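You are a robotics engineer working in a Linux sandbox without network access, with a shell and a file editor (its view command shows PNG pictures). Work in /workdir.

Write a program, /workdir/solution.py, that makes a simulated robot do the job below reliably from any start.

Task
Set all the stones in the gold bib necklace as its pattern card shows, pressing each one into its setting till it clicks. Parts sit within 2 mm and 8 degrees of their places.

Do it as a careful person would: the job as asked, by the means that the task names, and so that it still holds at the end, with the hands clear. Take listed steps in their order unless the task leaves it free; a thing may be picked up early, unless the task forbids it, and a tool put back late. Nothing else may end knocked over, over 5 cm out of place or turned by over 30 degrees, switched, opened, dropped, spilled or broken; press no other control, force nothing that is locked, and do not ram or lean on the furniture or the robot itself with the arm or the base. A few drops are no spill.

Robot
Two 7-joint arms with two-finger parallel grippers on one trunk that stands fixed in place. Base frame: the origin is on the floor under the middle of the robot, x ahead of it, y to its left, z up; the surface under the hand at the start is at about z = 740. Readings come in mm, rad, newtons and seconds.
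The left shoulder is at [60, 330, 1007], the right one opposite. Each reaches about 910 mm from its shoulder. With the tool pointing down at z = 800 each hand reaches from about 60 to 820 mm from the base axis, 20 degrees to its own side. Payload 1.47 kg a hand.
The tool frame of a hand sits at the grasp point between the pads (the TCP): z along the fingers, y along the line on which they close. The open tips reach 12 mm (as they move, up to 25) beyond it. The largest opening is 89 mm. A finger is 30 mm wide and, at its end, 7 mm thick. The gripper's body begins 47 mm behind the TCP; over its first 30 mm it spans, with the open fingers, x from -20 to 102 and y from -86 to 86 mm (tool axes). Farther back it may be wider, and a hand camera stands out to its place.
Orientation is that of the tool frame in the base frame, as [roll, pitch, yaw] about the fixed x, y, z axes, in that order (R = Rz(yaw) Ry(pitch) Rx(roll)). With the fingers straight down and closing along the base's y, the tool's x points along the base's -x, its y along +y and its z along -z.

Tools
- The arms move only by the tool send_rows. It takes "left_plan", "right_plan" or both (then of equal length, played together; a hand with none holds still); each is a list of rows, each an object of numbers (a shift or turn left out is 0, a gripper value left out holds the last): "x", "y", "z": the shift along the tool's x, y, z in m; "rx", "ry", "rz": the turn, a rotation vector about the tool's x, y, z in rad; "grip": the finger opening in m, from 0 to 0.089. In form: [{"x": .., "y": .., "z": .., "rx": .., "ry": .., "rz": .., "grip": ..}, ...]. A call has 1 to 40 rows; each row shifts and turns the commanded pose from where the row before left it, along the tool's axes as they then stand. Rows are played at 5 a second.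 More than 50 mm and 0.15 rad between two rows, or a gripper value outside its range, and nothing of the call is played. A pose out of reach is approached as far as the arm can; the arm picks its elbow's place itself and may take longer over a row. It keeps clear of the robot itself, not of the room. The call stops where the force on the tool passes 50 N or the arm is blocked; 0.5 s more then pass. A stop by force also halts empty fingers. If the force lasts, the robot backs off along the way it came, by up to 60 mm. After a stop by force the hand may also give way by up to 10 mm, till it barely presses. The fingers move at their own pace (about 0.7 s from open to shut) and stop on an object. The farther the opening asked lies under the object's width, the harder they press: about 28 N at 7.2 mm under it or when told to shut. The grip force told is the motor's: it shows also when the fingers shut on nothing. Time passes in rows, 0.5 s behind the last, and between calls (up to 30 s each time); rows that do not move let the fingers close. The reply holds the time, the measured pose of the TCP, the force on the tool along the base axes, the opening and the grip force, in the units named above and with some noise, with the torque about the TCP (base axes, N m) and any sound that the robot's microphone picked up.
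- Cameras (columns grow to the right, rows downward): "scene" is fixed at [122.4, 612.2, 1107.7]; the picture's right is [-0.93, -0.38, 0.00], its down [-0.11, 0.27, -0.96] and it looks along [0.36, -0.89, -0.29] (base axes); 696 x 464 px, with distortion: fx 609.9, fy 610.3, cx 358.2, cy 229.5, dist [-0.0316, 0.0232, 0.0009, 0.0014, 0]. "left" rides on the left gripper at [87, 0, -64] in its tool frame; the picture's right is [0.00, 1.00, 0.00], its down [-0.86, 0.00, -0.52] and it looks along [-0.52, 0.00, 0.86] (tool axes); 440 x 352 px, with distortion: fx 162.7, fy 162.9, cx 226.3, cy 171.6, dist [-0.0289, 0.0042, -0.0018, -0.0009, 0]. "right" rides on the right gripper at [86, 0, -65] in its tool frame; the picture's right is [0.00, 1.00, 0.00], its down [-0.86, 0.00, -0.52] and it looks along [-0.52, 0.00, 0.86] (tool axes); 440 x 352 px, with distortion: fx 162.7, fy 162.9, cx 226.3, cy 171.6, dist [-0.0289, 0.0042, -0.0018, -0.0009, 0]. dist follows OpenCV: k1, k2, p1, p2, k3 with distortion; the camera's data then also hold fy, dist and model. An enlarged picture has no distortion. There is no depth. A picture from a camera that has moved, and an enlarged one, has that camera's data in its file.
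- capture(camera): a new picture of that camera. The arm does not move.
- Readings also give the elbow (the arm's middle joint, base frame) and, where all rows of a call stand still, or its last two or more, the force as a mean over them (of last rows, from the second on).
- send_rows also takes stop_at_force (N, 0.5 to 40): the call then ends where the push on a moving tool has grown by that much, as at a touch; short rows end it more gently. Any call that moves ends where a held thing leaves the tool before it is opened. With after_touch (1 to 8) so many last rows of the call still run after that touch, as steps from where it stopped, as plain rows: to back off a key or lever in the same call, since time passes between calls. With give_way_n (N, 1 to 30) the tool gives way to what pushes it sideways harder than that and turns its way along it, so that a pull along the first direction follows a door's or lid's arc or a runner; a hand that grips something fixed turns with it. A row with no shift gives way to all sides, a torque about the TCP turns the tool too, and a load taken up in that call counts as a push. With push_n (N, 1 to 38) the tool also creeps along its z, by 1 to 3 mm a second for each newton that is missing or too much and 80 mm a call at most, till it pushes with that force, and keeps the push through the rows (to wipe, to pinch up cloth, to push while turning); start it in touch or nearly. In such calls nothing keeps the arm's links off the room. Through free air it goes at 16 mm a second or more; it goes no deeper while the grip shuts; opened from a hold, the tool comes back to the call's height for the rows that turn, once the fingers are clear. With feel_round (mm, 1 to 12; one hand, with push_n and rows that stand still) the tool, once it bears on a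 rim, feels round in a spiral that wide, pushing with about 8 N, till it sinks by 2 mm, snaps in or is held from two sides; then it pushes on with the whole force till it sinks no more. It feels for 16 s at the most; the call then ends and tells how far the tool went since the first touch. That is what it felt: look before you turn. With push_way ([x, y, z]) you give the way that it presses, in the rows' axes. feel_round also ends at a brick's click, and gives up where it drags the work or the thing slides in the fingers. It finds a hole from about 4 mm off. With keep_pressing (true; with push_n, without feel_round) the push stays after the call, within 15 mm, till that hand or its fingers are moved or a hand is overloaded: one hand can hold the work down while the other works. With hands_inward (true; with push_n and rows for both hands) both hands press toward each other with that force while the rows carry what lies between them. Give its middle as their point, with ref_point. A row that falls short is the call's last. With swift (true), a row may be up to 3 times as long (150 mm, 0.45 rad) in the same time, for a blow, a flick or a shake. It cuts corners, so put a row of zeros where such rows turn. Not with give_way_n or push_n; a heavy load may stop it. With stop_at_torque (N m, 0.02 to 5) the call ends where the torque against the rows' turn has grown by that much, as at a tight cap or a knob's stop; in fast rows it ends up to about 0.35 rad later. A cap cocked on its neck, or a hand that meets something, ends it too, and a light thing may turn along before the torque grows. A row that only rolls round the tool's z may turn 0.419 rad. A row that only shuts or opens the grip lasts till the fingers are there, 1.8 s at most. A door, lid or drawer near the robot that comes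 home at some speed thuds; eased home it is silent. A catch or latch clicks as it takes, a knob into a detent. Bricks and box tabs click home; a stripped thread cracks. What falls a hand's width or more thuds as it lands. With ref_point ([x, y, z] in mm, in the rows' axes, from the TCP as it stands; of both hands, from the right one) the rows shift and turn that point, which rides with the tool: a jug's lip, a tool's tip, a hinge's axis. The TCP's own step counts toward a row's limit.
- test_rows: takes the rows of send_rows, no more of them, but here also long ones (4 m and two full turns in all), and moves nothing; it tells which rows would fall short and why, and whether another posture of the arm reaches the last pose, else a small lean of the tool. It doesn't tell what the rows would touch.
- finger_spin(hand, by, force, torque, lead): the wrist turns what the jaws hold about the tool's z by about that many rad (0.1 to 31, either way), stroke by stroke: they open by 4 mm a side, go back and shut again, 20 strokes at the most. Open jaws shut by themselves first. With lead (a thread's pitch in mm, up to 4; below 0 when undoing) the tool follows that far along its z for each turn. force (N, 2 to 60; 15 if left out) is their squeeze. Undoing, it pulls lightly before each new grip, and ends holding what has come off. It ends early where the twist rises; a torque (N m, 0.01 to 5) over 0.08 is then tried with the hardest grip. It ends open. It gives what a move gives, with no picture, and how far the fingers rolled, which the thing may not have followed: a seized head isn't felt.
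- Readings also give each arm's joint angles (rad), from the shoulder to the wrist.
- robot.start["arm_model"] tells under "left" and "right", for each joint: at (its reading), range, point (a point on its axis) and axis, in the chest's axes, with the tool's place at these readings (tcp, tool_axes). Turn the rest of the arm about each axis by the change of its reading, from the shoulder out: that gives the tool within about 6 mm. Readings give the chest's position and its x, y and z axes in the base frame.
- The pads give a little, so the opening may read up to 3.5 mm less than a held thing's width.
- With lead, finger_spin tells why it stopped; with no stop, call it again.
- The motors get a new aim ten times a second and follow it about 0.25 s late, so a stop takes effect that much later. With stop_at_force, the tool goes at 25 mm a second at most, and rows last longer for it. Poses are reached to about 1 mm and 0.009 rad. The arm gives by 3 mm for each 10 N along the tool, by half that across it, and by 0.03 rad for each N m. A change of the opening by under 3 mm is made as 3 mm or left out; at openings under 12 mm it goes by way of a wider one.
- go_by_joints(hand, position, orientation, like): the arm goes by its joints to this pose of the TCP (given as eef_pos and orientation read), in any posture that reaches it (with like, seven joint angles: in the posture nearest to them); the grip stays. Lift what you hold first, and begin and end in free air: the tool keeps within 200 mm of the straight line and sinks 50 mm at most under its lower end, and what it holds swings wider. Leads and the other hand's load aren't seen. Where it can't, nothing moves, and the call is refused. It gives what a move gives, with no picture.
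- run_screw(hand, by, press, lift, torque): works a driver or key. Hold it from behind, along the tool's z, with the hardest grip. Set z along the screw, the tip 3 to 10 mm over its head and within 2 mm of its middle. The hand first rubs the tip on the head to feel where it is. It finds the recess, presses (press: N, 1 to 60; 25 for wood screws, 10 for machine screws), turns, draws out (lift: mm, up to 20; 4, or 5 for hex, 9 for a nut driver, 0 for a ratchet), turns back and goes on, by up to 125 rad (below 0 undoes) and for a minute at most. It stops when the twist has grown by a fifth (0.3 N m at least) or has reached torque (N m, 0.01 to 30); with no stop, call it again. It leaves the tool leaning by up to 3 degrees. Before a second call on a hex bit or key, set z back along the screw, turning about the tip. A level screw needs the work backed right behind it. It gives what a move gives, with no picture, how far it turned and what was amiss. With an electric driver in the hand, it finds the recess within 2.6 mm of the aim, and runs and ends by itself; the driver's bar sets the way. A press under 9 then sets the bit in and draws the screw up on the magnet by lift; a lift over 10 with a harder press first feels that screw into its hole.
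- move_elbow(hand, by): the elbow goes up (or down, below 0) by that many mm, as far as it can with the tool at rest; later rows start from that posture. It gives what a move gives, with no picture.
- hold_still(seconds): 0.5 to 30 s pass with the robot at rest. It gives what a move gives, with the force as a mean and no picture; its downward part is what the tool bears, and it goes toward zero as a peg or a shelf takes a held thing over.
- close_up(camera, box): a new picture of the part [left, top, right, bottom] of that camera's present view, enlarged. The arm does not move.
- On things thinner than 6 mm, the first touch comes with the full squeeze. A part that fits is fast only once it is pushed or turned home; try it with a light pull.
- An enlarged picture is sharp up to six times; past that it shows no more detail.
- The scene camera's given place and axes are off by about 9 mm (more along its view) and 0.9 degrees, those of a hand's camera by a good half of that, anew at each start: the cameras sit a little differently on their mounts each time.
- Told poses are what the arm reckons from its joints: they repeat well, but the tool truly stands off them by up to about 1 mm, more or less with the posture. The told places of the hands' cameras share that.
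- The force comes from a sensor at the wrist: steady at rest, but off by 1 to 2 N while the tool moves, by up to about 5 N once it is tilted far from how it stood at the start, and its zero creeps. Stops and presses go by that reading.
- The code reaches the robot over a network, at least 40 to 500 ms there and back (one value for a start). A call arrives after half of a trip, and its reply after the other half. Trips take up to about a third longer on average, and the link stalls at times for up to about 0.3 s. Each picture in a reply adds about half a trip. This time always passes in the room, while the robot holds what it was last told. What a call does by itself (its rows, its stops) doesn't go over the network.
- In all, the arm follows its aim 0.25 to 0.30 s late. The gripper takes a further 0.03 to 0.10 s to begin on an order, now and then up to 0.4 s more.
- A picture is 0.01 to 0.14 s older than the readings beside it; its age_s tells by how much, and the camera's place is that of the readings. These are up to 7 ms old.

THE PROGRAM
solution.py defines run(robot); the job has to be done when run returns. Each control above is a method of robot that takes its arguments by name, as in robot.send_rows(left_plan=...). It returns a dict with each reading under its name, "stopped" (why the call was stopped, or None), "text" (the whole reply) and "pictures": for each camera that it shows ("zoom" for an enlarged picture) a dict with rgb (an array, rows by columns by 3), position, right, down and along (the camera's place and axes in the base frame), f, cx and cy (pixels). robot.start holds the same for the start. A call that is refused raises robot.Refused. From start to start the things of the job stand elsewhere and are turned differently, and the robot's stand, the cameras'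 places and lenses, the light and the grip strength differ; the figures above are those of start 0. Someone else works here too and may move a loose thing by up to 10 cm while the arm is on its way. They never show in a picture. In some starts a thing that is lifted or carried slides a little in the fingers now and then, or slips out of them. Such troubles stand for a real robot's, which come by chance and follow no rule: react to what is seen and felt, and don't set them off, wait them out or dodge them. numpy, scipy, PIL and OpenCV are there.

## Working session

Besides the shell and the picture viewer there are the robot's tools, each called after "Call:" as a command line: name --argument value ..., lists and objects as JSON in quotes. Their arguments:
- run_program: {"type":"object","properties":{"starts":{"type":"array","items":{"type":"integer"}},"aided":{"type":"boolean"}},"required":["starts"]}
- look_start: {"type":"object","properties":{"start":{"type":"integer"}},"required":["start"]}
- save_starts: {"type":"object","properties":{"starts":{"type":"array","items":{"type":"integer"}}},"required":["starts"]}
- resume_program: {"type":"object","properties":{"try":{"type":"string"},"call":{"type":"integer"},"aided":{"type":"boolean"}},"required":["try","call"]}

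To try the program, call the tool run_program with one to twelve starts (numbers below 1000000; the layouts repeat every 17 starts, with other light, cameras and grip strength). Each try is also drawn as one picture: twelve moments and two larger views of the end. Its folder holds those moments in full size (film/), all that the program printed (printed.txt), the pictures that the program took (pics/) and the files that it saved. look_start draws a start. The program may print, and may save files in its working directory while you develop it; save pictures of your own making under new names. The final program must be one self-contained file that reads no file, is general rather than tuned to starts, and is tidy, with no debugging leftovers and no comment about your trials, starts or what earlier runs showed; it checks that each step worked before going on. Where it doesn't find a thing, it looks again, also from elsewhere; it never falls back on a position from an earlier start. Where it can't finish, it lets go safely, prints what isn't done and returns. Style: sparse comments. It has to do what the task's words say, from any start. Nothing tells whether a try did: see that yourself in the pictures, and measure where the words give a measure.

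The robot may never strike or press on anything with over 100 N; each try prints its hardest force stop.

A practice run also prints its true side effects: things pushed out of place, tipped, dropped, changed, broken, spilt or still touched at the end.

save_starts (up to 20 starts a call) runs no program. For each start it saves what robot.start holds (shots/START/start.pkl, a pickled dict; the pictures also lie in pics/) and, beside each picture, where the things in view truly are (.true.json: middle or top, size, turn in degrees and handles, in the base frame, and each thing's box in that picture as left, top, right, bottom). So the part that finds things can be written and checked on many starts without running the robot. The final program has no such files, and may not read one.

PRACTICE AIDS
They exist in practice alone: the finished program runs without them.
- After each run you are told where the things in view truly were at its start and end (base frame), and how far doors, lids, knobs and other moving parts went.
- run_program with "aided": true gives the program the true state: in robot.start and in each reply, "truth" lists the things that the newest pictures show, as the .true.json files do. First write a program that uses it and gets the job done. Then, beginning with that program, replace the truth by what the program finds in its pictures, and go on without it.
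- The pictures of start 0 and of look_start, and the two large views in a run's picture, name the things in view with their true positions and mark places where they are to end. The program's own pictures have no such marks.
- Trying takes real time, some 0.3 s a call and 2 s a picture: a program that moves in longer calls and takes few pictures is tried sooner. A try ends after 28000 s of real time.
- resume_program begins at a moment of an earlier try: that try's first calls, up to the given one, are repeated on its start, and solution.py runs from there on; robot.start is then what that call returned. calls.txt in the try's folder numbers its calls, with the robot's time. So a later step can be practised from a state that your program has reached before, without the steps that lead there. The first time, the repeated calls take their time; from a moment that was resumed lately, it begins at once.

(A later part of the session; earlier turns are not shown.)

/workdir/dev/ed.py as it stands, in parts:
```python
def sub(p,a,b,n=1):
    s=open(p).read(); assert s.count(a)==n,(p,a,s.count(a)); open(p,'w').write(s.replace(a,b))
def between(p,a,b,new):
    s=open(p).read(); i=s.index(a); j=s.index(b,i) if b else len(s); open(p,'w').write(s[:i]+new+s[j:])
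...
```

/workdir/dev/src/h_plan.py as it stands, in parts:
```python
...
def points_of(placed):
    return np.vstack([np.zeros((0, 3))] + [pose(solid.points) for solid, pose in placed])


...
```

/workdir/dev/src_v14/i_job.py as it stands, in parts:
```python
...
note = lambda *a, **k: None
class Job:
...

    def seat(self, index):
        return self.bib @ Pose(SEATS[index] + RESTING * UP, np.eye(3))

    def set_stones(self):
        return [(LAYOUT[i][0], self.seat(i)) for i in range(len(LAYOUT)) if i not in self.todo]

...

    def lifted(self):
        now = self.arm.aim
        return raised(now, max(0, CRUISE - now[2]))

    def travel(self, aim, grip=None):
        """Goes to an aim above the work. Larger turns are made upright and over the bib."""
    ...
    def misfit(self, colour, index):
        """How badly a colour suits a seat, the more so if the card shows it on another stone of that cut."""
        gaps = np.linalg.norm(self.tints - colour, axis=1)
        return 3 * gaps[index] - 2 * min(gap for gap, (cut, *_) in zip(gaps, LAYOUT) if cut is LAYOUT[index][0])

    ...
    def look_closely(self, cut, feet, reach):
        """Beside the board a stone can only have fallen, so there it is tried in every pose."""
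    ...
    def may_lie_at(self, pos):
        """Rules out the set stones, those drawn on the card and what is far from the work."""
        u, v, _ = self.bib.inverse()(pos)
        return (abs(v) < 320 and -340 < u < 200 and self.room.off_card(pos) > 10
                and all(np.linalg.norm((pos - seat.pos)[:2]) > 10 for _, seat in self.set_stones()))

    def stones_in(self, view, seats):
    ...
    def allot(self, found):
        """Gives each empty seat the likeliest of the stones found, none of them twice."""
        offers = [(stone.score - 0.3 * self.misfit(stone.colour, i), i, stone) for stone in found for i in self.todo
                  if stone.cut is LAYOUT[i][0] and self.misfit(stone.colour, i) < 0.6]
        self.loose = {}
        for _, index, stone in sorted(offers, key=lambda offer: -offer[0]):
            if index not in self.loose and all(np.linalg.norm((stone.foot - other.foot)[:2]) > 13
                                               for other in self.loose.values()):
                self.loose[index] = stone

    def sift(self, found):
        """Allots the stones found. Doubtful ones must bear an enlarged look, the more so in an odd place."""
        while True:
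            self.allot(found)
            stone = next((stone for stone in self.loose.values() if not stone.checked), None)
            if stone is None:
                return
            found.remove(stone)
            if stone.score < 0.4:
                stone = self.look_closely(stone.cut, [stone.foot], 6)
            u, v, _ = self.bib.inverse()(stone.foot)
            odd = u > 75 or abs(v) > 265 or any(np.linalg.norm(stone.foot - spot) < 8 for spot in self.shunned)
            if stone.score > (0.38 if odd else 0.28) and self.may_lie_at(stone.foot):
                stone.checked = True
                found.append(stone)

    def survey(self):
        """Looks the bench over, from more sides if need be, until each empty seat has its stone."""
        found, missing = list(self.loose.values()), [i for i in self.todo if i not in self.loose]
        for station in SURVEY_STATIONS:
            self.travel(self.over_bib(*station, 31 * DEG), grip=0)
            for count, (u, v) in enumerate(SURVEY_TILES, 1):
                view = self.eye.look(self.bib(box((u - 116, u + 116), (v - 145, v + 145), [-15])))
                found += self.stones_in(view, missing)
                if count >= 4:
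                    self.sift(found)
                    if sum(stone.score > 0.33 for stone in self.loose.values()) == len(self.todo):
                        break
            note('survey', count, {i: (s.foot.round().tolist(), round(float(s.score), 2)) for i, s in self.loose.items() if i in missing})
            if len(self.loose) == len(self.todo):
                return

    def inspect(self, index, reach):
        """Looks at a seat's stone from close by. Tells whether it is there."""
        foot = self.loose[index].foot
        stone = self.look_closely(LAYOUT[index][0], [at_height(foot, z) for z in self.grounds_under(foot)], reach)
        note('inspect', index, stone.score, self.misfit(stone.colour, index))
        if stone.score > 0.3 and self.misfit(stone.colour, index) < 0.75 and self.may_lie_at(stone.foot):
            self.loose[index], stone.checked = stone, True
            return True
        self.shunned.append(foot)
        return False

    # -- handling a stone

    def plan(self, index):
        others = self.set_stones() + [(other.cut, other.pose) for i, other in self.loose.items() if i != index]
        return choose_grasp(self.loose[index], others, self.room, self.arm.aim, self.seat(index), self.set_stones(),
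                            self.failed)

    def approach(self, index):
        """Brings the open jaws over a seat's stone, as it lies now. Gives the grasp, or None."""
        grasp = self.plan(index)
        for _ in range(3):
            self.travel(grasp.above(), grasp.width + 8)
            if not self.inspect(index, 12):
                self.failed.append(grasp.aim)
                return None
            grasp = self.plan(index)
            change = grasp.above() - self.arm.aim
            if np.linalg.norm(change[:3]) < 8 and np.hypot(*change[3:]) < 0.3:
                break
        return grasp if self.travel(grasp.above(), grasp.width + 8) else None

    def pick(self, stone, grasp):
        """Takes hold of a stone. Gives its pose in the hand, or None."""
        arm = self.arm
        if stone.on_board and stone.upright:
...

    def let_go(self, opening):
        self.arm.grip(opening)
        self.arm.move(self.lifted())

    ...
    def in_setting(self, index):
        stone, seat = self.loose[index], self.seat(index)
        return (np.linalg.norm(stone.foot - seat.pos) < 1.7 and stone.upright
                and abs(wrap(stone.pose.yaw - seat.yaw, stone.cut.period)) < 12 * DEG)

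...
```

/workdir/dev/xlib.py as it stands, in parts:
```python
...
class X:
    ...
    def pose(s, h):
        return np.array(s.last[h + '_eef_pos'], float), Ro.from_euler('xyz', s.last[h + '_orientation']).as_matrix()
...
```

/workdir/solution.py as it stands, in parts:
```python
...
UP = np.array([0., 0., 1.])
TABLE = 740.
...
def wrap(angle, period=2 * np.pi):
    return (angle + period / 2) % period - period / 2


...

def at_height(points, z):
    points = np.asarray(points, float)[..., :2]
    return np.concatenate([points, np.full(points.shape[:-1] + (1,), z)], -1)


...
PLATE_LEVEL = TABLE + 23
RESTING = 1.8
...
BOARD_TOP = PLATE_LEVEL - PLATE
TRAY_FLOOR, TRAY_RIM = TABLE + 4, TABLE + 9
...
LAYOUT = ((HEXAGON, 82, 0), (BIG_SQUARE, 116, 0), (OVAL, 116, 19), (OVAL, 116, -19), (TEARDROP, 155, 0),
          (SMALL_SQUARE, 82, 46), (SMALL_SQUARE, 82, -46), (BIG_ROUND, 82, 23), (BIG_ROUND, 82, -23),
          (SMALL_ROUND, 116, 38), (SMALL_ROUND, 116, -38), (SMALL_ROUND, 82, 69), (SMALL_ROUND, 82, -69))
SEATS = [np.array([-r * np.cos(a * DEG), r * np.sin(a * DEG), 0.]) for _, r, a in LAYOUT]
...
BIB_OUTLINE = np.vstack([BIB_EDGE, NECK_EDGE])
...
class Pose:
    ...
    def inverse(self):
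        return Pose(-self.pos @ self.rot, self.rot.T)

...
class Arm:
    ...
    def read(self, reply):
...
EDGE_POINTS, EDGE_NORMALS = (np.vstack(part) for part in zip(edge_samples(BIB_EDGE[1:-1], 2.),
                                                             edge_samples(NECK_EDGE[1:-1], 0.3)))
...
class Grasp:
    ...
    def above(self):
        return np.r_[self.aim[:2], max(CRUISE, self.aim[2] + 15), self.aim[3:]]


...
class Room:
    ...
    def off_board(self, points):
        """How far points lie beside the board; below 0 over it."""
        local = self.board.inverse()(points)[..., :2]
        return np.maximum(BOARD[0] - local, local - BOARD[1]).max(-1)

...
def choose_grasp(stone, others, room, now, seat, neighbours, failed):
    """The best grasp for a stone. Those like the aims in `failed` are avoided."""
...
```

```bash
cd /workdir; cat dev/src/d_view.py dev/src/e_bib.py dev/src/f_card.py dev/src/g_stones.py
```

```text
# ---------------------------------------------------------------- the hand camera

class View:
    """A picture with its camera. `mount` is the camera's shift and turn against its told place."""

    def __init__(self, picture, told, mount):
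        self.rgb, self.told = picture.get('rgb'), told
        self.focus = np.array([picture['f'], picture.get('fy', picture['f'])])
        self.centre = np.array([picture['cx'], picture['cy']])
        self.dist = picture.get('dist')
        self.remount(mount)

    def remount(self, mount):
        self.pose = self.told @ Pose(mount[:3], rotation(mount[3:]))

    def project(self, points):
        seen = (points - self.pose.pos) @ self.pose.rot
        flat = seen[..., :2] / np.maximum(seen[..., 2:], 1.)
        if self.dist is not None:
            k1, k2, p1, p2, _ = self.dist
            x, y = flat[..., 0], flat[..., 1]
            r = np.minimum(x * x + y * y, 9.)
            gain = 1 + r * (k1 + r * k2)
            flat = np.stack([x * gain + 2 * p1 * x * y + p2 * (r + 2 * x * x),
                             y * gain + 2 * p2 * x * y + p1 * (r + 2 * y * y)], -1)
        return self.centre + self.focus * flat

    def ground(self, pixels, z):
        """Where the rays of an enlarged picture meet the height z."""
        rays = at_height((pixels - self.centre) / self.focus, 1.) @ self.pose.rot.T
        return self.pose.pos + rays * (z - self.pose.pos[2]) / np.minimum(rays[..., 2:], -1e-3)

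    def shows(self, pixels):
        return ((pixels > 2) & (pixels < np.array(self.rgb.shape[1::-1]) - 3)).all(-1)

    def mask(self, *bodies):
        """The pixels that these convex bodies cover."""
        mask = np.zeros(self.rgb.shape[:2], np.uint8)
        for corners in bodies:
            pixels = np.clip(self.project(corners), -9999, 9999).round().astype(np.int32)
            cv2.fillConvexPoly(mask, cv2.convexHull(pixels), 1)
        return mask


def sample(image, pixels):
    """Bilinear values at a line or grid of pixels."""
    grid = np.atleast_2d(pixels).astype(np.float32).reshape(len(pixels), -1, 2)
    values = cv2.remap(image, grid, None, cv2.INTER_LINEAR)
    return values.reshape(pixels.shape[:-1] + image.shape[2:])


def box(x, y, z):
    return np.array([(a, b, c) for a in x for b in y for c in z], float)


def told_pose(picture):
    axes = np.array([picture['right'], picture['down'], picture['along']], float).T
    return Pose(np.array(picture['position'], float), Rotation.from_matrix(axes).as_matrix())


class Eye:
    def __init__(self, robot, arm):
        self.robot, self.arm = robot, arm
        self.lens = robot.start['pictures']['right']
        self.on_tool = Pose(CAMERA_AT, arm.rot.T @ told_pose(self.lens).rot)
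        self.mount = np.zeros(6)
        self.offset = np.zeros(3)

    def look(self, points=None):
        """A picture, enlarged to frame the points if there are any."""
        tool = Pose(self.arm.pos, self.arm.rot)
        if points is None:
            picture = self.robot.capture(camera='right')['pictures']['right']
        else:
            pixels = View(self.lens, tool @ self.on_tool, self.mount).project(points)
            size = np.array(self.lens['rgb'].shape[1::-1])
            low, high = np.clip([pixels.min(0), pixels.max(0)], 0, size)
            half = size / 2 * np.clip(((high - low) / size).max(), 0.17, 0.9)
            middle = np.clip((low + high) / 2, half, size - half)
            frame = np.r_[middle - half, middle + half].round().astype(int).tolist()
            picture = self.robot.close_up(camera='right', box=frame)['pictures']['zoom']
        told = told_pose(picture)
        told.pos -= self.offset
        view = View(picture, told, self.mount)
        view.tool, view.reading = told @ self.on_tool.inverse(), tool.pos
        view.free = 1 - view.mask(*(view.tool(part) for part in finger_shapes(self.arm.width)))
        return view

    def register(self, views):
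        """Makes the camera's told places agree with the readings of the tool."""
        axes = np.vstack([np.c_[view.tool.rot, np.eye(3)] for view in views])
        gaps = np.concatenate([view.tool.pos - view.reading for view in views])
        own, common = np.linalg.lstsq(axes, gaps, rcond=0.02)[0].reshape(2, 3)
        self.on_tool.pos = self.on_tool.pos + own
        self.offset = self.offset + common
        for view in views:
            view.told.pos -= common


def finger_shapes(opening):
    """Bodies that hold the fingers and their links, in the tool's frame, with a little to spare."""
    inner, shapes = opening / 2 - 1, []
    for side in (1, -1):
        shapes.append(box((-16, 16), side * np.array([inner, inner + 9]), (-25, TIP + 1)))
        shapes.append(box((-16, 16), side * np.array([inner, inner + 17]), (-25, 13)))
        shapes.append(np.vstack([box((-16, 16), side * np.array([inner, inner + 20]), [-12]),
                                 box((-8, 8), side * np.array([0, 56 + opening / 3]), [-45])]))
    return shapes + [box((-25, 25), (-55, 55), (-60, -45))]


# ---------------------------------------------------------------- finding the bib

def edge_samples(corners, keep_off):
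    points, normals = [], []
    for a, b in zip(corners[:-1], corners[1:]):
        way = unit(b - a)
        steps = np.arange(keep_off, np.linalg.norm(b - a) - keep_off, 1.)
        points.append(a + steps[:, None] * way)
        normals.append(np.tile([way[1], -way[0]], (len(steps), 1)))
    return at_height(np.vstack(points), 0.), at_height(np.vstack(normals), 0.)


EDGE_POINTS, EDGE_NORMALS = (np.vstack(part) for part in zip(edge_samples(BIB_EDGE[1:-1], 2.),
                                                             edge_samples(NECK_EDGE[1:-1], 0.3)))
EDGE_GLOW = 0.28  # pixels by which a bright edge seems to stand out


def spot_bib(view, cell=3.):
    """Matches the bright bib on its dark board anywhere in a picture. Gives the match and the pose."""
    corner = view.pose.pos[:2] - 150 * cell
    grid = at_height(corner + cell * np.moveaxis(np.mgrid[:300, :300], 0, -1), PLATE_LEVEL)
    pixels = view.project(grid)
    plan = np.sqrt(sample(view.rgb, pixels)[..., 0].astype(np.float32))
    plan[sample(view.free, pixels) == 0] = plan.mean()
    plan += np.indices(plan.shape).sum(0) % 2 * 0.5
    best = (-1., None)
    for yaw in np.arange(-180, 180, 4) * DEG:
        outline = (at_height(BIB_OUTLINE, 0.) - BIB_MIDDLE) @ spin(yaw).T / cell + 45
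        shape = np.zeros((91, 91), np.uint8)
        cv2.fillPoly(shape, [(16 * outline[:, 1::-1]).round().astype(np.int32)], 1, shift=4)
        near = cv2.dilate(shape, cv2.getStructuringElement(cv2.MORPH_ELLIPSE, (13, 13)))
        match = cv2.matchTemplate(plan, shape.astype(np.float32), cv2.TM_CCOEFF_NORMED, mask=near.astype(np.float32))
        row, column = np.unravel_index(match.argmax(), match.shape)
        if match.max() > best[0]:
            best = (match.max(), Pose(grid[row + 45, column + 45] - spin(yaw) @ BIB_MIDDLE, spin(yaw)))
    return best


def find_bib_edge(view, bib, reach):
    """Pixels of the bib's edge where it faces away from the camera, with the index of their model points."""
    points, normals = bib(EDGE_POINTS), EDGE_NORMALS @ bib.rot.T
    pixels = view.project(points)
    along = unit(view.project(points + np.cross(UP, normals)) - pixels)
    outward = view.project(points + normals) - pixels
    outward -= along * (outward * along).sum(1, keepdims=True)
    limit = np.clip(reach * np.linalg.norm(outward, axis=1), 2., 25.)
    steps = np.arange(-29, 29.1, 0.25)
    lines = pixels[:, None] + steps[:, None] * unit(outward)[:, None]
    red = sample(cv2.GaussianBlur(view.rgb[..., 0].astype(np.float32), (0, 0), 0.5), lines)
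    inside, outside = red[:, :-24], red[:, 24:]
    drop = (red[:, 8:-16] - red[:, 16:-8]) / (inside + outside + 40)
    drop[np.abs(steps[12:-12]) > limit[:, None]] = 0
    rows, peak = np.arange(len(points)), drop.argmax(1)
    inside, outside = inside[rows, peak], outside[rows, peak]
    window = red[rows[:, None], peak[:, None] + np.arange(25)]
    share = np.clip((window - outside[:, None]) / np.maximum(inside - outside, 1)[:, None], 0, 1)
    found = pixels + (steps[peak] + 0.25 * (share.sum(1) - 0.5))[:, None] * unit(outward)
    good = (((points - view.pose.pos) * normals).sum(1) > 0) & (inside > 1.35 * outside + 12)
    good &= view.shows(lines[rows, peak]) & view.shows(lines[rows, peak + 24])
    good &= sample(cv2.erode(view.free, np.ones((7, 7), np.uint8)), found) > 0
    return rows[good], found[good]


def edge_misses(view, bib, index, pixels):
    points = bib(EDGE_POINTS[index])
    seen = view.project(points)
    along = unit(view.project(points + 0.1 * np.cross(UP, EDGE_NORMALS[index] @ bib.rot.T)) - seen)
    return ((pixels - seen) * along[:, ::-1] * [-1, 1]).sum(1) - EDGE_GLOW


def fit_bib(views, bib, mount, reaches, calibrate=False):
    """Fits the bib's place, and with `calibrate` the camera's mount, to the bib's edge in the views.

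    Gives both, and the number of edge points that agree in the poorest view.
    """
    def apply(values):
        for view in views:
            view.remount(mount + values[3:9] * [1, 1, 1, 0.01, 0.01, 0.01])
        return [standing(*(bib.pos + np.r_[values[:2], 0] + sway), bib.yaw + values[2] / 100)
                for sway in values[9:].reshape(-1, 3)]

    def misses(values):
        return [edge_misses(view, pose, *edge) for view, pose, edge in zip(views, apply(values), edges)]

    def cost(values):
        miss = np.concatenate(misses(values)) / (reach / 2)
        priors = np.r_[0.1, 0.1, 0.1, np.repeat([0.1, 0.5] if calibrate else [1e3, 1e3], 3),
                       np.full(3 * len(views), 3. if reach < 2 else 100.)]
        return np.r_[np.sign(miss) * np.sqrt(np.log1p(miss ** 2)) * reach / 2, priors * values]

    values = np.zeros(9 + 3 * len(views))
    for reach in reaches:
        edges = [find_bib_edge(view, pose, reach) for view, pose in zip(views, apply(values))]
        values = optimize.least_squares(cost, values, max_nfev=15).x
    agreeing = min((np.abs(miss) < 0.7).sum() for miss in misses(values))
    fitted = standing(*(bib.pos + np.r_[values[:2], 0]), bib.yaw + values[2] / 100)
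    return fitted, mount + values[3:9] * [1, 1, 1, 0.01, 0.01, 0.01], agreeing

# ---------------------------------------------------------------- reading the card

def tint(rgb, white):
    """A colour without its brightness and without the cast of the light."""
    rgb = (np.asarray(rgb, float) + 4) / white
    return rgb / rgb.max(-1, keepdims=True)


def whitening(mask):
    """The affine map that takes a round unit blob to the mask's mean and spread."""
    points = np.argwhere(mask)[:, ::-1]
    values, axes = np.linalg.eigh(np.cov(points.T))
    return np.vstack([np.c_[axes * np.sqrt(values) @ axes.T, points.mean(0)], [0, 0, 1]])


def read_card(rgb):
    """Finds the drawn bib in an upright picture.

    Gives the paper's colour, the tint at each seat and two pixels of the card's lower edge, or None.
    """
    def drawn(points):
        return np.array([120., 20.]) - np.asarray(points, float)[:, 1::-1]

    shape = np.zeros((220, 240), np.float32)
    cv2.fillPoly(shape, [drawn(BIB_OUTLINE).round().astype(np.int32)], 1)
    pierced = shape.copy()
    for (cut, *_), seat in zip(LAYOUT, SEATS):
        cv2.fillPoly(pierced, [drawn(cut.outline + seat[:2]).round().astype(np.int32)], 0)
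    red, green, blue = np.moveaxis(cv2.GaussianBlur(rgb, (0, 0), 0.8).astype(float) + 1, 2, 0)
    best, best_warp = 0.85, None
    for limit in (0.5, 0.58, 0.66, 0.74):
        yellow = (blue < limit * green) & (green > 0.78 * red) & (green < 1.08 * red)
        labels, _ = ndimage.label(ndimage.binary_fill_holes(ndimage.binary_closing(yellow, iterations=4)))
        for label in np.flatnonzero(np.bincount(labels.ravel())[1:] > 1500) + 1:
            blob = labels == label
            warp = (whitening(blob) @ np.linalg.inv(whitening(shape))).astype(np.float32)
            try:
                for model, seen, blur in ((shape, blob, 31), (pierced, yellow, 31), (pierced, yellow, 9)):
                    match, warp = cv2.findTransformECC(model, seen.astype(np.float32), warp, cv2.MOTION_HOMOGRAPHY,
                                                       (3, 40, 1e-5), None, blur)
            except cv2.error:
                continue
            ends = cv2.perspectiveTransform(drawn(BIB_EDGE)[None], warp)[0]
            if match > best and (ends > -3).all() and (ends < np.array(rgb.shape[1::-1]) + 3).all():
                best, best_warp = match, warp
    if best_warp is None:
        return None
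    flat = cv2.warpPerspective(rgb, best_warp, shape.shape[::-1], flags=cv2.INTER_LINEAR | cv2.WARP_INVERSE_MAP)
    spots = drawn(np.vstack([[-35, 0, 0], SEATS])).round().astype(int)
    paper, *colours = (np.median(flat[y - 3:y + 4, x - 3:x + 4], (0, 1)) for x, y in spots)
    if paper.min() < 90:
        return None
    foot = cv2.perspectiveTransform(drawn([(-182, 90), (-182, -90)])[None], best_warp)[0]
    return paper / paper.max(), tint(colours, paper), foot


# ---------------------------------------------------------------- seeing stones

class Edges:
    """The edges in a picture, to which a stone's facets can be fitted."""

    def __init__(self, view):
        self.view = view
        image = cv2.GaussianBlur(np.log(view.rgb.astype(np.float32) + 12), (0, 0), 0.9)
        dx, dy = (cv2.Sobel(image, cv2.CV_32F, *order) / 8 for order in ((1, 0), (0, 1)))
        size = np.sqrt((dx * dx + dy * dy).sum(2)) + 1e-6
        strength = size / (size + 0.03) * size / cv2.dilate(size, np.ones((5, 5), np.uint8)) * view.free
        self.field = np.dstack([(dy * dy - dx * dx).sum(2), -2 * (dx * dy).sum(2)]) * (strength / size ** 2)[..., None]

    def blurred(self, sigma):
        return cv2.GaussianBlur(self.field, (0, 0), sigma)

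    def scale(self, pos):
        return self.view.focus[0] / max((pos - self.view.pose.pos) @ self.view.pose.rot[:, 2], 30.)

    def wire(self, solid, pose):
        """The visible points of a solid's edges, their doubled directions in the picture and their length."""
        sight = unit(pose.inverse()(self.view.pose.pos) - solid.points)
        facing = (solid.faces * sight[:, None]).sum(2)
        seen = facing.max(1) > 0.02
        points = solid.points[seen]
        pixels = self.view.project(pose(points))
        run = (self.view.project(pose(points + 0.1 * solid.tangents[seen])) - pixels) @ [1, 1j]
        weight = np.abs(run) * np.where(facing[seen].min(1) < 0.02, 2., 1.)
        weight *= 0.3 + 0.7 * sample(self.view.free, pixels)
        way = (run / (np.abs(run) + 1e-9)) ** 2 * weight / weight.sum()
        return points, np.c_[way.real, way.imag], weight.sum()

    def score(self, solid, pose):
        points, way, _ = self.wire(solid, pose)
        return (sample(self.field, self.view.project(pose(points))) * way).sum()

    def evidence(self, solid, score, pose):
        """Unlike the score, which is a mean, this doesn't favour a pose for showing few edges."""
        return (score - 0.1) * self.wire(solid, pose)[2]

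    def slide(self, solid, poses, reach):
        """Slides each pose about on its own height. Gives them where they match best, the best first."""
        shrink = min(1., 2. / self.scale(poses[0].pos))
        field = cv2.resize(self.blurred(0.9 / shrink), None, fx=shrink, fy=shrink, interpolation=cv2.INTER_AREA)
        span = int(reach * self.scale(poses[0].pos) * shrink) + 1
        pad = span + 60
        field = np.pad(field, ((pad, pad), (pad, pad), (0, 0)))
        found = []
        for pose in poses:
            points, way, length = self.wire(solid, pose)
            cells = ((self.view.project(pose(points)) + 0.5) * shrink + pad).astype(int)[:, ::-1]
            low, high = cells.min(0), cells.max(0) + 1
            if (low < span).any() or (high + span > field.shape[:2]).any():
                continue
            shape = np.zeros((*(high - low), 2), np.float32)
            np.add.at(shape, tuple((cells - low).T), way)
            match = cv2.matchTemplate(field[low[0] - span:high[0] + span, low[1] - span:high[1] + span],
                                      shape, cv2.TM_CCORR)
            shift = (np.array(cv2.minMaxLoc(match)[3]) - span) / shrink
            middle = pose(STONE_MIDDLE)
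            moved = self.view.ground(self.view.project(middle) + shift, middle[2])
            found.append(((match.max() - 0.05) * length, Pose(pose.pos + moved - middle, pose.rot)))
        return [pose for _, pose in sorted(found, key=lambda item: -item[0])]

    def refine(self, solid, pose, free):
        """Fits the pose in x, y, r (yaw), d (distance from the camera) and a, b (tilt). Gives score and pose."""
        moves = dict(zip('xyzabr', np.diag([1, 1, 1, 0.1, 0.1, 0.1])))
        moves['d'] = np.r_[4 * unit(pose(STONE_MIDDLE) - self.view.pose.pos), 0, 0, 0]
        basis = np.array([moves[name] for name in free])
        for blur in (0.35, 0.12):
            field = self.blurred(max(0.6, blur * self.scale(pose.pos)))
            points, way, _ = self.wire(solid, pose)

            def moved(values):
                change = values @ basis
                rot = rotation(change[3:]) @ pose.rot
                return Pose(pose(STONE_MIDDLE) + change[:3] - rot @ STONE_MIDDLE, rot)

            def misfit(values):
                return -(sample(field, self.view.project(moved(values)(points))) * way).sum()

            simplex = np.vstack([np.zeros(len(free)), 1.5 * blur * np.eye(len(free))])
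            pose = moved(optimize.minimize(misfit, simplex[0], method='Nelder-Mead', options=dict(
                initial_simplex=simplex, xatol=0.1 * blur, fatol=1e-3, maxfev=400)).x)
        return self.score(solid, pose), pose

    def find(self, solid, poses, reach, free='xyr', tries=3):
        """The best fit that any of the poses leads to, with its score."""
        fits = [self.refine(solid, pose, free) for pose in self.slide(solid, poses, reach)[:tries]]
        return max(fits, key=lambda fit: self.evidence(solid, *fit), default=(0., poses[0]))

    def find_stone(self, cut, feet, reach, sure):
        """A stone is taken to stand upright if it scores over `sure`, or unless it fits clearly better otherwise."""
        best = max((self.find(cut, cut.upright(foot), reach) for foot in feet), key=lambda fit: fit[0])
        if best[0] < sure:
            bar = 1.15 * self.evidence(cut, *best)
            for poses in (poses for foot in feet for poses in [cut.upright(foot)] + cut.tumbled(foot)):
                score, pose = self.find(cut, poses, reach, 'xyrab', tries=2)
                evidence = self.evidence(cut, score, pose)
                if evidence > bar and pose.tilt > 3 * DEG and score > (0.4 if pose.tilt > 45 * DEG else 0.3):
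                    best, bar = (score, pose), evidence
        return best


def blobs(view, z):
    """Pixels of stone-sized patches that differ from what lies all round them."""
    scale = view.focus[0] / (view.pose.pos[2] - z)
    image = np.log(cv2.GaussianBlur(view.rgb.astype(np.float32), (0, 0), 2.2 * scale) + 12)
    contrasts = []
    for angle in np.arange(12) * np.pi / 6:
        shift = np.c_[np.eye(2), 18 * scale * level(angle)[:2]]
        beside = cv2.warpAffine(image, shift, image.shape[1::-1], borderMode=cv2.BORDER_REPLICATE)
        brighter = (image - beside).mean(2)
        contrasts.append(np.linalg.norm(image - beside - brighter[..., None], axis=2) + 0.8 * np.maximum(brighter, 0))
    contrast = cv2.GaussianBlur(np.sort(contrasts, 0)[1], (0, 0), 2.5 * scale) * view.free
    peaks = (contrast == ndimage.maximum_filter(contrast, int(24 * scale))) & (contrast > 0.11)
    return np.argwhere(peaks)[:, ::-1].astype(float)


def colour_of(view, cut, pose):
    inside = view.mask(pose(0.8 * cut.corners + UP)) & view.free
    pixels = view.rgb[inside > 0].astype(float)
    if not len(pixels):
        return np.ones(3)
    return np.median(pixels / (pixels.sum(1, keepdims=True) + 1), 0) * np.median(pixels.sum(1))
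```

```bash
cd /workdir; cat dev/fake.py; echo ------; cat dev/x2.py; echo ------; cat dev/t13.py; echo -----; cat dev/ed.py; echo ----; cat dev/show.py; echo; diff dev/src_v14/h_plan.py dev/src/h_plan.py | head -220
```

```text
"""Kinematic dry run: elbow and reach for every layout."""
exec(open('dev/off.py').read())
LAY=pickle.load(open('dev/layouts.pkl','rb'))
import os; DBG=os.environ.get('D')
class Dry:
    class Refused(Exception): pass
    def __init__(s,S):
        s.start=S; s.K=Linkage(S); s.q=np.array(S['right_joint angles']); s.T=s.K.place(s.q)[0]; s.w=88; s.E=[]; s.n=0; s.t=0; s.sw=0; s.miss=0; s.J=9
    def reply(s):
        T,_,e=s.K.place(s.q); s.n+=1; s.t+=.8
        return {'right_eef_pos':T.pos,'right_orientation':Rotation.from_matrix(T.rot).as_euler('xyz'),'right_contact_force':[0,0,0],'right_gripper_width':s.w,'right_gripper_force':20,'right_joint angles':s.q,'stopped':None}
    def send_rows(s,right_plan=(),**k):
        for r in right_plan:
            sh=np.array([r.get(a,0)*1000 for a in 'xyz']); tw=np.array([r[a] for a in('rx','ry','rz')])
            assert np.linalg.norm(sh)<50 and np.linalg.norm(tw)<(.15 if sh.any() or tw[:2].any() else .419),r
            s.T=s.T@Pose(sh,rotation(tw)); s.q=s.K.reach(s.K.reach(s.q,s.T),s.T); T,_,e=s.K.place(s.q); s.E.append(e); s.t+=.2
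            s.miss=max(s.miss,np.linalg.norm(T.pos-s.T.pos)); s.J=min(s.J,np.minimum(s.q-s.K.limits[0],s.K.limits[1]-s.q).min())
        return s.reply()
    def go_by_joints(s,like,**k): s.q=np.array(like); s.sw+=1; return s.reply()
for s in map(int,sys.argv[1:] or range(17)):
    O,st,_=LAY[s]; rng=np.random.default_rng(s); t0=time.time()
    r=Dry(pickle.load(open(f'shots/{s}/start.pkl','rb'))); job=Job(r); arm=job.arm; job.bib=bib=standing(*O,763,0)
    pos=(440,-200,1050); arm.go(np.r_[pos,0.85*arm.aim[3],0],np.r_[pos,0,0],np.r_[pos,0,30*DEG])
    for heading,height in ((0,155),(0,85),(-90,85),(-90,155),(90,155),(90,85)):
        heading*=DEG; pos=bib(BIB_MIDDLE+height*UP)-45*level(heading); arm.go(np.r_[pos,arm.aim[3],0],np.r_[pos,heading,0])
    job.travel(job.over_bib(15,0,357,45*DEG)); job.travel(job.over_bib(-130,0,257,31*DEG)); e0=np.array(r.E)[:,1].min(); r.E=[]
    left=[Stone(cutof(t),standing(*t['centre'][:2],744,rng.uniform(-4,4)*DEG),0,0) for t in st]
    for i,(c,*_) in enumerate(LAYOUT): k=[a.cut for a in left].index(c); job.loose[i]=left.pop(k)
    for i in ((1,6,9) if os.environ.get('T') else ()): a=job.loose[i]; P=sum(a.cut.tumbled(a.foot),[]); a.pose=P[rng.integers(len(P))]
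    job.room=Room(bib,standing(O[0]+rng.uniform(125,185),O[1]+rng.uniform(-60,100),740,rng.uniform(-8,8)*DEG)); job.room.include(job.loose.values()); arm.linkage.elbow_limit=min(-335,job.room.right+150); H=[]
    for i in range(13):
        while True:
            g=job.plan(i); job.travel(g.above()); arm.move(g.aim); hold=tool_at(g.aim).inverse()@job.loose[i].pose
            if DBG: print('  ',i,g.aim[:3].round(),(g.aim[3:]/DEG).round(),round(g.roll/DEG),round(job.room.spare(g.aim,g.width+8)),r.q.round(2),r.E[-1].round(),np.array(r.E)[:,1].min().round(),r.sw,round(r.miss),round(r.J,2))
            if g.final: break
            job.set_down=lambda:1; job.relay(i,g,hold); a=job.loose[i]; now=tool_at(arm.aim)@hold
            if now.tilt>1: P=sum(a.cut.tumbled(a.foot),[]); a.pose=max(P,key=lambda p:np.trace(p.rot.T@now.rot))
        aim=job.seating_aim(i,hold); job.carry(aim-np.r_[15*level(aim[3]),0,0]); arm.move(aim); job.travel(job.over_bib(-130,0,120))
        job.todo.remove(i); del job.loose[i]
    E=np.array(r.E)
    print(s,O,'wall-limit',O[1]-315+128,'elbow',e0.round(),E[:,1].min().round(),E[:,1].max().round(),'z',E[:,2].min().round(),'swings',r.sw,'miss',round(r.miss,1),'J',round(r.J,2),'cpu',round(time.time()-t0))
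------


_place = Job.place
def _awkward_place(self, index, grasp, hold):
    if not hasattr(self, 'rng'):
        self.rng = np.random.default_rng(int(self.eye.lens['rgb'].sum()))
        self.awkward = set(self.rng.choice(13, 4, replace=False).tolist())
    rng, arm = self.rng, self.arm
    if index not in self.awkward:
        return _place(self, index, grasp, hold)
    self.awkward.remove(index)
    u, v = rng.uniform(-165, 10), rng.choice([-1, 1]) * rng.uniform(*[(0, 110), (130, 165), (112, 145), (112, 135)][len(self.awkward)])
    heading, lean = grasp.aim[3:]
    tumble = rng.random() < 0.65
    if tumble:
        heading, lean = (80 if v > -20 else -70) * DEG, 48 * DEG
    else:
        heading, lean = rng.uniform(-0.5, 0.5), 0.
    aim = np.r_[self.bib([u, v, 40]), heading, lean]
    self.carry(aim)
    arm.touch(raised(aim, -40))
    arm.move(raised(arm.aim, rng.uniform(1, 12)))
    note('LAID', index, LAYOUT[index][0].name, round(u), round(v), tumble, arm.pos)
    self.let_go(arm.width + 12)
    return False
Job.place = _awkward_place
------
exec(open('dev/off.py').read())
import multiprocessing as mp
SEL={'119':[44,530],'120':[60,72,74,197,600,604,641],'122':[59,61,70,710,712],'125':[51,585],'127':[475],'128':[50],'133':[56]}
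def one(s):
    run='runs/013_start'+s; L,V=noted(run); N=pickle.load(open(run+'/notes.pkl','rb')); cal=[n['a'] for n in N if n['a'][0]=='calibrated'][-1]; bib=standing(*cal[1],cal[2]); ims=[]
    room=Room(bib,standing(*(bib.pos[:2]+[150,0]),740,0)); room.right-=80; room.left+=80
    for c in SEL[s]:
        v=[v for v in V if v.call>=c and v.a[0]=='close'][0]; foot=v.a[3]-v.a[4]; t=time.process_time()
        sc,p=Edges(v).find_stone(v.cut,[at_height(foot,740.),at_height(foot,744.)],12,0.62); st=Stone(v.cut,p,0,sc); t=time.process_time()-t
        failed=[]; txt=''
        for k in range(4):
            g=choose_grasp(st,[],room,np.zeros(5),bib,[],failed); failed.append(g.aim)
            txt+=f' | h{g.aim[3]/DEG:.0f} l{g.aim[4]/DEG:.0f} x{tool_at(g.aim).inverse()(st.foot+3*UP)[0]:.0f} r{g.roll/DEG:.0f} c{room.cramp(st,g.aim,g.width+8):.1f}'
            if k==0: g0=g
        print(s,v.call,v.cut.name,f'{sc:.2f} t{p.tilt/DEG:.0f}',(st.foot-at_height(bib.pos,0)).round(),f'{t:.1f}s',txt)
        im=drawfit(v,v.cut,p,(255,0,0))
        for side in(1,-1): cv2.polylines(im,[v.project(tool_at(g0.aim)(np.array([[-15,0,25],[15,0,25],[15,7,25],[-15,7,25]])*[1,side,1]+[0,side*(g0.width/2+4),0])).round().astype(np.int32)],True,(255,255,0),1)
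        cv2.putText(im,f'{s}:{v.call} {sc:.2f} t{p.tilt/DEG:.0f} z{st.foot[2]:.0f}',(5,24),0,.8,(255,255,0),2); ims.append(im)
    return ims
with mp.Pool(2) as P: save('/tmp/a.png',sum(P.map(one,SEL),[]),5,0.75)
-----
def sub(p,a,b,n=1):
    s=open(p).read(); assert s.count(a)==n,(p,a,s.count(a)); open(p,'w').write(s.replace(a,b))
def between(p,a,b,new):
    s=open(p).read(); i=s.index(a); j=s.index(b,i) if b else len(s); open(p,'w').write(s[:i]+new+s[j:])
A,B,C,D,E,F,G,H,I=['/workdir/dev/src/'+n for n in 'a_base.py b_model.py c_arm.py d_view.py e_bib.py f_card.py g_stones.py h_plan.py i_job.py'.split()]
----
exec(open('dev/off.py').read())
ims=[]
for arg in sys.argv[1:]:
    run,calls=arg.split(':'); L,V=noted(glob.glob(f'runs/{run[:3]}_start{run[3:]}')[0]); calls=[int(c) for c in calls.split(',')]
    for v in V:
        if v.call in calls and v.a[0]!='setting':
            im=drawfit(v,v.cut,v.fit,(255,0,0)); s=v.a[2] if v.a[0]=='close' else v.a[1]
            cv2.putText(im,f'{run[3:]}:{v.call} {s:.2f} t{v.fit.tilt/DEG:.0f}',(5,24),0,.8,(255,255,0),2); ims.append(im)
save('/tmp/a.png',ims,4,0.85)

7,8d6
< FINGER = np.array([(x, side * (7.5 + up / 5), TIP - up)
<                    for x in range(-15, 16, 5) for side in (0, 1) for up in range(0, 25, 4)])
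31a30,33
>     def upside_down(self):
>         return self.pose.tilt > 150 * DEG
> 
>     @property
37,38c39,41
<         if self.tumbled and self.pose.tilt < 150 * DEG:
<             return [(bearing(self.pose.rot[:, 2]) + np.pi / 2, 0.)]
---
>         if self.tumbled and not self.upside_down:
>             axis = bearing(self.pose.rot[:, 2])
>             return [(axis + np.pi / 2, 0.), (axis, 6.)]
41a45,50
>     def span(self, line):
>         """Its width along a line, and the greatest height at which both jaws still meet it."""
>         corners = self.pose(self.cut.corners)
>         across = corners @ level(line)
>         return np.ptp(across), min(corners[side > side.max() - 1.4, 2].max() for side in (across, -across)) - 1
> 
46a56
>     opening: float
49a60
>     lift: float = 0.  # how far the aim was raised to clear what lies round the stone
53a65,72
>     def lift_over(self, points):
>         """How much higher the hand must stay for the closing fingers to pass over the points."""
>         lean = self.aim[4]
>         x, y, z = tool_at(self.aim).inverse()(points).T
>         x, depth = x * np.copysign(1, lean), TIP + 0.7 - z
>         lift = np.minimum(depth / np.cos(lean), (16 + x) / (np.sin(abs(lean)) + 1e-6))
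>         return lift[(x < 16) & (np.abs(y) < self.opening / 2 + 8.5 + depth / 5)].max(initial=0.)
> 
96,112c115,118
<     def cramp(self, stone, aim, opening):
<         """How deep the fingers would cut into the board, or into a tray that may stand close behind the stone."""
<         finger = FINGER + [0, opening / 2, 0]
<         points = tool_at(aim)(np.vstack([finger, finger * [1, -1, 1]]))
<         away, behind = self.off_board(points), self.off_board(stone.pose(stone.cut.corners)).max()
<         depth = max(0, np.minimum(1.5 - away, BOARD_TOP - points[:, 2]).max())
<         if stone.foot[2] < TABLE + 2 and behind < 75:
<             depth += max(0, np.minimum(away - behind, TRAY_RIM - points[:, 2]).max()) / 2
<         return depth
< 
< 
< def finger_gap(pos, heading, opening, outlines):
<     """The gap between the fingertips round `pos` and the nearest of the outlines' points."""
<     if not len(outlines):
<         return np.inf
<     local = np.abs((outlines - pos) @ spin(heading))
<     return np.maximum(local[:, 0] - 16, local[:, 1] - opening / 2 - 7.5).min()
---
>     def round_board(self, away, z):
>         """Points all round the board at a distance and a height."""
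>         (a, b), (c, d) = BOARD + [[-away], [away]]
>         return at_height(self.board(edge_samples(np.array([(a, b), (c, b), (c, d), (a, d), (a, b)]), 0.)[0]), z)
115,116c121,124
< def outlines_of(placed):
<     return np.vstack([np.zeros((0, 3))] + [pose(cut.points) for cut, pose in placed])
---
> def finger_gap(pos, heading, opening, points):
>     """The gap between the fingertips round `pos` and the nearest of the points."""
>     local = np.abs((points - pos) @ spin(heading))
>     return np.maximum(local[:, 0] - 16, local[:, 1] - opening / 2 - 7.5).min(initial=np.inf)
119c127,131
< def grasps(stone, leans, board):
---
> def points_of(placed):
>     return np.vstack([np.zeros((0, 3))] + [pose(solid.points) for solid, pose in placed])
> 
> 
> def grasps(stone, board):
122a135
>     A stone to be rolled is held near the fingers' middle, so that it comes down together with them.
124c137,138
<     holds = stone.holds()
---
>     foot, holds = stone.foot, stone.holds()
>     leans = [0.] if stone.upright and stone.on_board else LEANS
126c140,142
<         width, true = np.ptp(stone.pose(stone.cut.corners) @ level(line)), rank < len(holds)
---
>         (width, top), own = stone.span(line), rank < len(holds)
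>         opening = width + (5 if foot[2] > PLATE_LEVEL - 1 else 8)
>         cost += 2 * stone.upside_down * stone.span(line + np.pi / 2)[0]
128,130c144,148
<             roll = 0.
<             if true and stone.tumbled and stone.on_board and stone.pose.rot[:, 2] @ level(heading) > -0.4:
<                 roll = (78 if stone.pose.tilt > 150 * DEG else 50) * DEG
---
>             roll, usual = 0., 8
>             if own and stone.on_board and stone.upside_down:
>                 roll, usual = 81 * DEG, 1.5
>             elif own and stone.on_board and stone.tumbled and stone.pose.rot[:, 2] @ level(heading) > 0.4:
>                 roll, usual = 50 * DEG, 4
132,138c150,155
<                 along = shift - np.sign(lean) * (4 if 0 < roll < 60 * DEG else 8)
<                 rise = 1.3 + (15 + along * np.sign(lean)) * np.sin(abs(lean)) if lean else 3.
<                 slack = (9 if stone.tumbled else 6.5) - rise
<                 if abs(heading) < HEADING_LIMIT and abs(along) < 14 and slack > 1:
<                     pos = stone.foot + rise * UP - attitude(heading, lean) @ [along, 0, TIP]
<                     final = true and stone.upright and not lean and not shift
<                     yield (Grasp(np.r_[pos, heading, lean], width, slack, roll * (lean + roll < 51 * DEG), final),
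---
>                 along = shift - np.sign(lean) * usual
>                 z = foot[2] + (1.3 + (15 + along * np.sign(lean)) * np.sin(abs(lean)) if lean else 3.)
>                 if abs(heading) < HEADING_LIMIT and abs(along) < 14:
>                     aim = np.r_[at_height(foot, z) - attitude(heading, lean) @ [along, 0, TIP], heading, lean]
>                     final = own and stone.upright and not lean and not shift
>                     yield (Grasp(aim, width, opening, top - z, roll * (lean + roll < 52 * DEG), final),
142c159
< def choose_grasp(stone, others, room, now, seat, neighbours, failed):
---
> def choose_grasp(stone, obstacles, room, now, seat, neighbours, failed):
144,145c161,167
<     around, beside = outlines_of(others), outlines_of(neighbours)
<     ready = stone.upright and stone.on_board
---
>     def nearby(points):
>         return points[np.linalg.norm(points - stone.foot, axis=1) < 50]
> 
>     obstacles = nearby(np.vstack([obstacles, room.round_board(0, BOARD_TOP)]))
>     behind = room.off_board(stone.pose(stone.cut.corners)).max()
>     rim = nearby(room.round_board(behind + 2, TRAY_RIM))  # beside the board, a tray may stand close behind the stone
>     rim_cost = 5 * (stone.foot[2] < TABLE + 2 and behind < 75)
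147c169
<     for grasp, cost in grasps(stone, [0.] if ready else LEANS, room.board):
---
>     for grasp, cost in grasps(stone, room.board):
149c171,173
<         opening, tip = grasp.width + 8, tool_at(grasp.aim)(TIP * UP)
---
>         grasp.lift = grasp.lift_over(obstacles)
>         grasp.aim, grasp.slack = raised(grasp.aim, grasp.lift), grasp.slack - grasp.lift
>         cost += 4 * grasp.lift + 50 * max(0, 1.3 - grasp.slack) + rim_cost * grasp.lift_over(rim)
151,152c175
<         cost += 2 * max(0, -room.spare(grasp.aim, opening)) + 12 * room.cramp(stone, grasp.aim, opening)
<         cost += 6 * max(0, 2 - finger_gap(tip, heading, opening, around))
---
>         cost += 2 * max(0, -room.spare(grasp.aim, grasp.opening))
155,158c178,182
<         heading += wrap(seat.yaw - stone.pose.yaw, stone.cut.period)
<         direct = 3 * abs(heading) + 6 * max(0, 2.5 - finger_gap(seat.pos, heading, grasp.width + 4, beside))
<         detour = 100 + 10 * abs(heading) if ready else 6
<         grasp.final &= abs(heading) < HEADING_LIMIT and direct < detour
---
>         detour = 100 if stone.upright and stone.foot[2] == BOARD_TOP else 6
>         if grasp.final:
>             heading += wrap(seat.yaw - stone.pose.yaw, stone.cut.period)
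>             direct = 3 * abs(heading) + 6 * max(0, 2.5 - finger_gap(seat.pos, heading, grasp.width + 4, neighbours))
>             grasp.final = not grasp.lift and abs(heading) < HEADING_LIMIT and direct < detour
```

```bash
cd /workdir; cat dev/src_v14/*.py > solution.py; python3 -c "import ast;ast.parse(open('solution.py').read())"
python3 - <<'EOF'
exec(open('dev/ed.py').read())
# planner
sub(H,"""        detour = 100 if stone.upright and stone.foot[2] == BOARD_TOP else 6
        if grasp.final:
            heading += wrap(seat.yaw - stone.pose.yaw, stone.cut.period)
""","""        heading += wrap(seat.yaw - stone.pose.yaw, stone.cut.period)
        detour = 100 + 10 * abs(heading) if stone.upright and abs(stone.foot[2] - BOARD_TOP) < 1 else 6
        if grasp.final:
""")
# job
between(I,"    def seat(self, index):","    def lifted(self):",'''    def setting(self, index):
        return self.bib @ Pose(SEATS[index], np.eye(3))

    def seat(self, index):
        """Where a stone rests in its setting before it is pressed home."""
        return self.bib @ Pose(SEATS[index] + RESTING * UP, np.eye(3))

    def done(self):
        return [index for index in range(len(LAYOUT)) if index not in self.todo]

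    def grounds_under(self, pos):
        """The heights that a stone at this place may lie on, the likeliest first."""
        if cv2.pointPolygonTest(BIB_OUTLINE.astype(np.float32), tuple(self.bib.inverse()(pos)[:2]), False) > 0:
            return [PLATE_LEVEL + RESTING, PLATE_LEVEL + 5.5]
        away = self.room.off_board(pos)
        return [BOARD_TOP] if away < 0 else [TABLE] if away < 30 else [TRAY_FLOOR, TABLE]

''')
sub(I,"""                and all(np.linalg.norm((pos - seat.pos)[:2]) > 10 for _, seat in self.set_stones()))
""",'''                and all(apart(pos, self.seat(index).pos) > 10 for index in self.done()))

    def doubts(self, stone):
        """How often a stone was sought at this one's place in vain."""
        return sum(apart(stone.foot, spot) < 10 for spot in self.shunned)
''')
sub(A,"def at_height(","""def apart(first, second):
    return np.linalg.norm(first[:2] - second[:2])


def at_height(""")
between(I,"        offers = [(stone.score","    def sift(",'''        offers = [(stone.score - 0.3 * self.misfit(stone.colour, i) - 0.15 * self.doubts(stone), i, stone)
                  for stone in found for i in self.todo
                  if stone.cut is LAYOUT[i][0] and self.misfit(stone.colour, i) < 0.6]
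        self.loose = {}
        for _, index, stone in sorted(offers, key=lambda offer: -offer[0]):
            if index not in self.loose and all(apart(stone.foot, other.foot) > 13 for other in self.loose.values()):
                self.loose[index] = stone

''')
sub(I,"odd = u > 75 or abs(v) > 265 or any(np.linalg.norm(stone.foot - spot) < 8 for spot in self.shunned)","odd = u > 75 or abs(v) > 265 or self.doubts(stone)")
between(I,"                if count >= 4:","    # -- handling a stone",'''                if count >= 4:
                    self.sift(found)
                    trusted = [stone for stone in self.loose.values() if not self.doubts(stone)]
                    if sum(stone.score > 0.33 and stone.upright for stone in trusted) == len(self.todo):
                        break
            note('survey', count, {i: (s.foot.round().tolist(), round(float(s.score), 2)) for i, s in self.loose.items() if i in missing})
            if len(trusted) == len(self.todo):
                return

    def inspect(self, index, reach):
        """Looks at a seat's stone from close by. Tells whether it is there."""
        foot = self.loose[index].foot
        feet = [foot] if self.in_setting(index) else [at_height(foot, z) for z in self.grounds_under(foot)]
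        stone = self.look_closely(LAYOUT[index][0], feet, reach)
        note('inspect', index, stone.score, self.misfit(stone.colour, index))
        if stone.score > 0.3 and self.misfit(stone.colour, index) < 0.75 and self.may_lie_at(stone.foot):
            self.loose[index], stone.checked = stone, True
            return True
        self.shunned.append(foot)
        return False

''')
between(I,"    def plan(self, index):","    def let_go(",'''    def plan(self, index):
        neighbours = points_of((LAYOUT[i][0], self.setting(i)) for i in self.done())
        obstacles = np.vstack([neighbours, self.bib(EDGE_POINTS),
                               points_of((cut.setting, self.setting(i)) for i, (cut, *_) in enumerate(LAYOUT)),
                               points_of((other.cut, other.pose) for i, other in self.loose.items() if i != index)])
        return choose_grasp(self.loose[index], obstacles, self.room, self.arm.aim, self.seat(index), neighbours,
                            self.failed)

    def approach(self, index):
        """Brings the open jaws over a seat's stone, as it lies now. Gives the grasp, or None."""
        grasp = self.plan(index)
        for _ in range(3):
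            self.travel(grasp.above(), grasp.opening)
            if not self.inspect(index, 12):
                break
            grasp = self.plan(index)
            change = grasp.above() - self.arm.aim
            if np.linalg.norm(change[:3]) < 8 and np.hypot(*change[3:]) < 0.3:
                break
        ...

''')
EOF
grep -n "def let_go" -B30 dev/src/i_job.py | head -5
```

```text
212-        note('inspect', index, stone.score, self.misfit(stone.colour, index))
213-        if stone.score > 0.3 and self.misfit(stone.colour, index) < 0.75 and self.may_lie_at(stone.foot):
214-            self.loose[index], stone.checked = stone, True
215-            return True
216-        self.shunned.append(foot)
```

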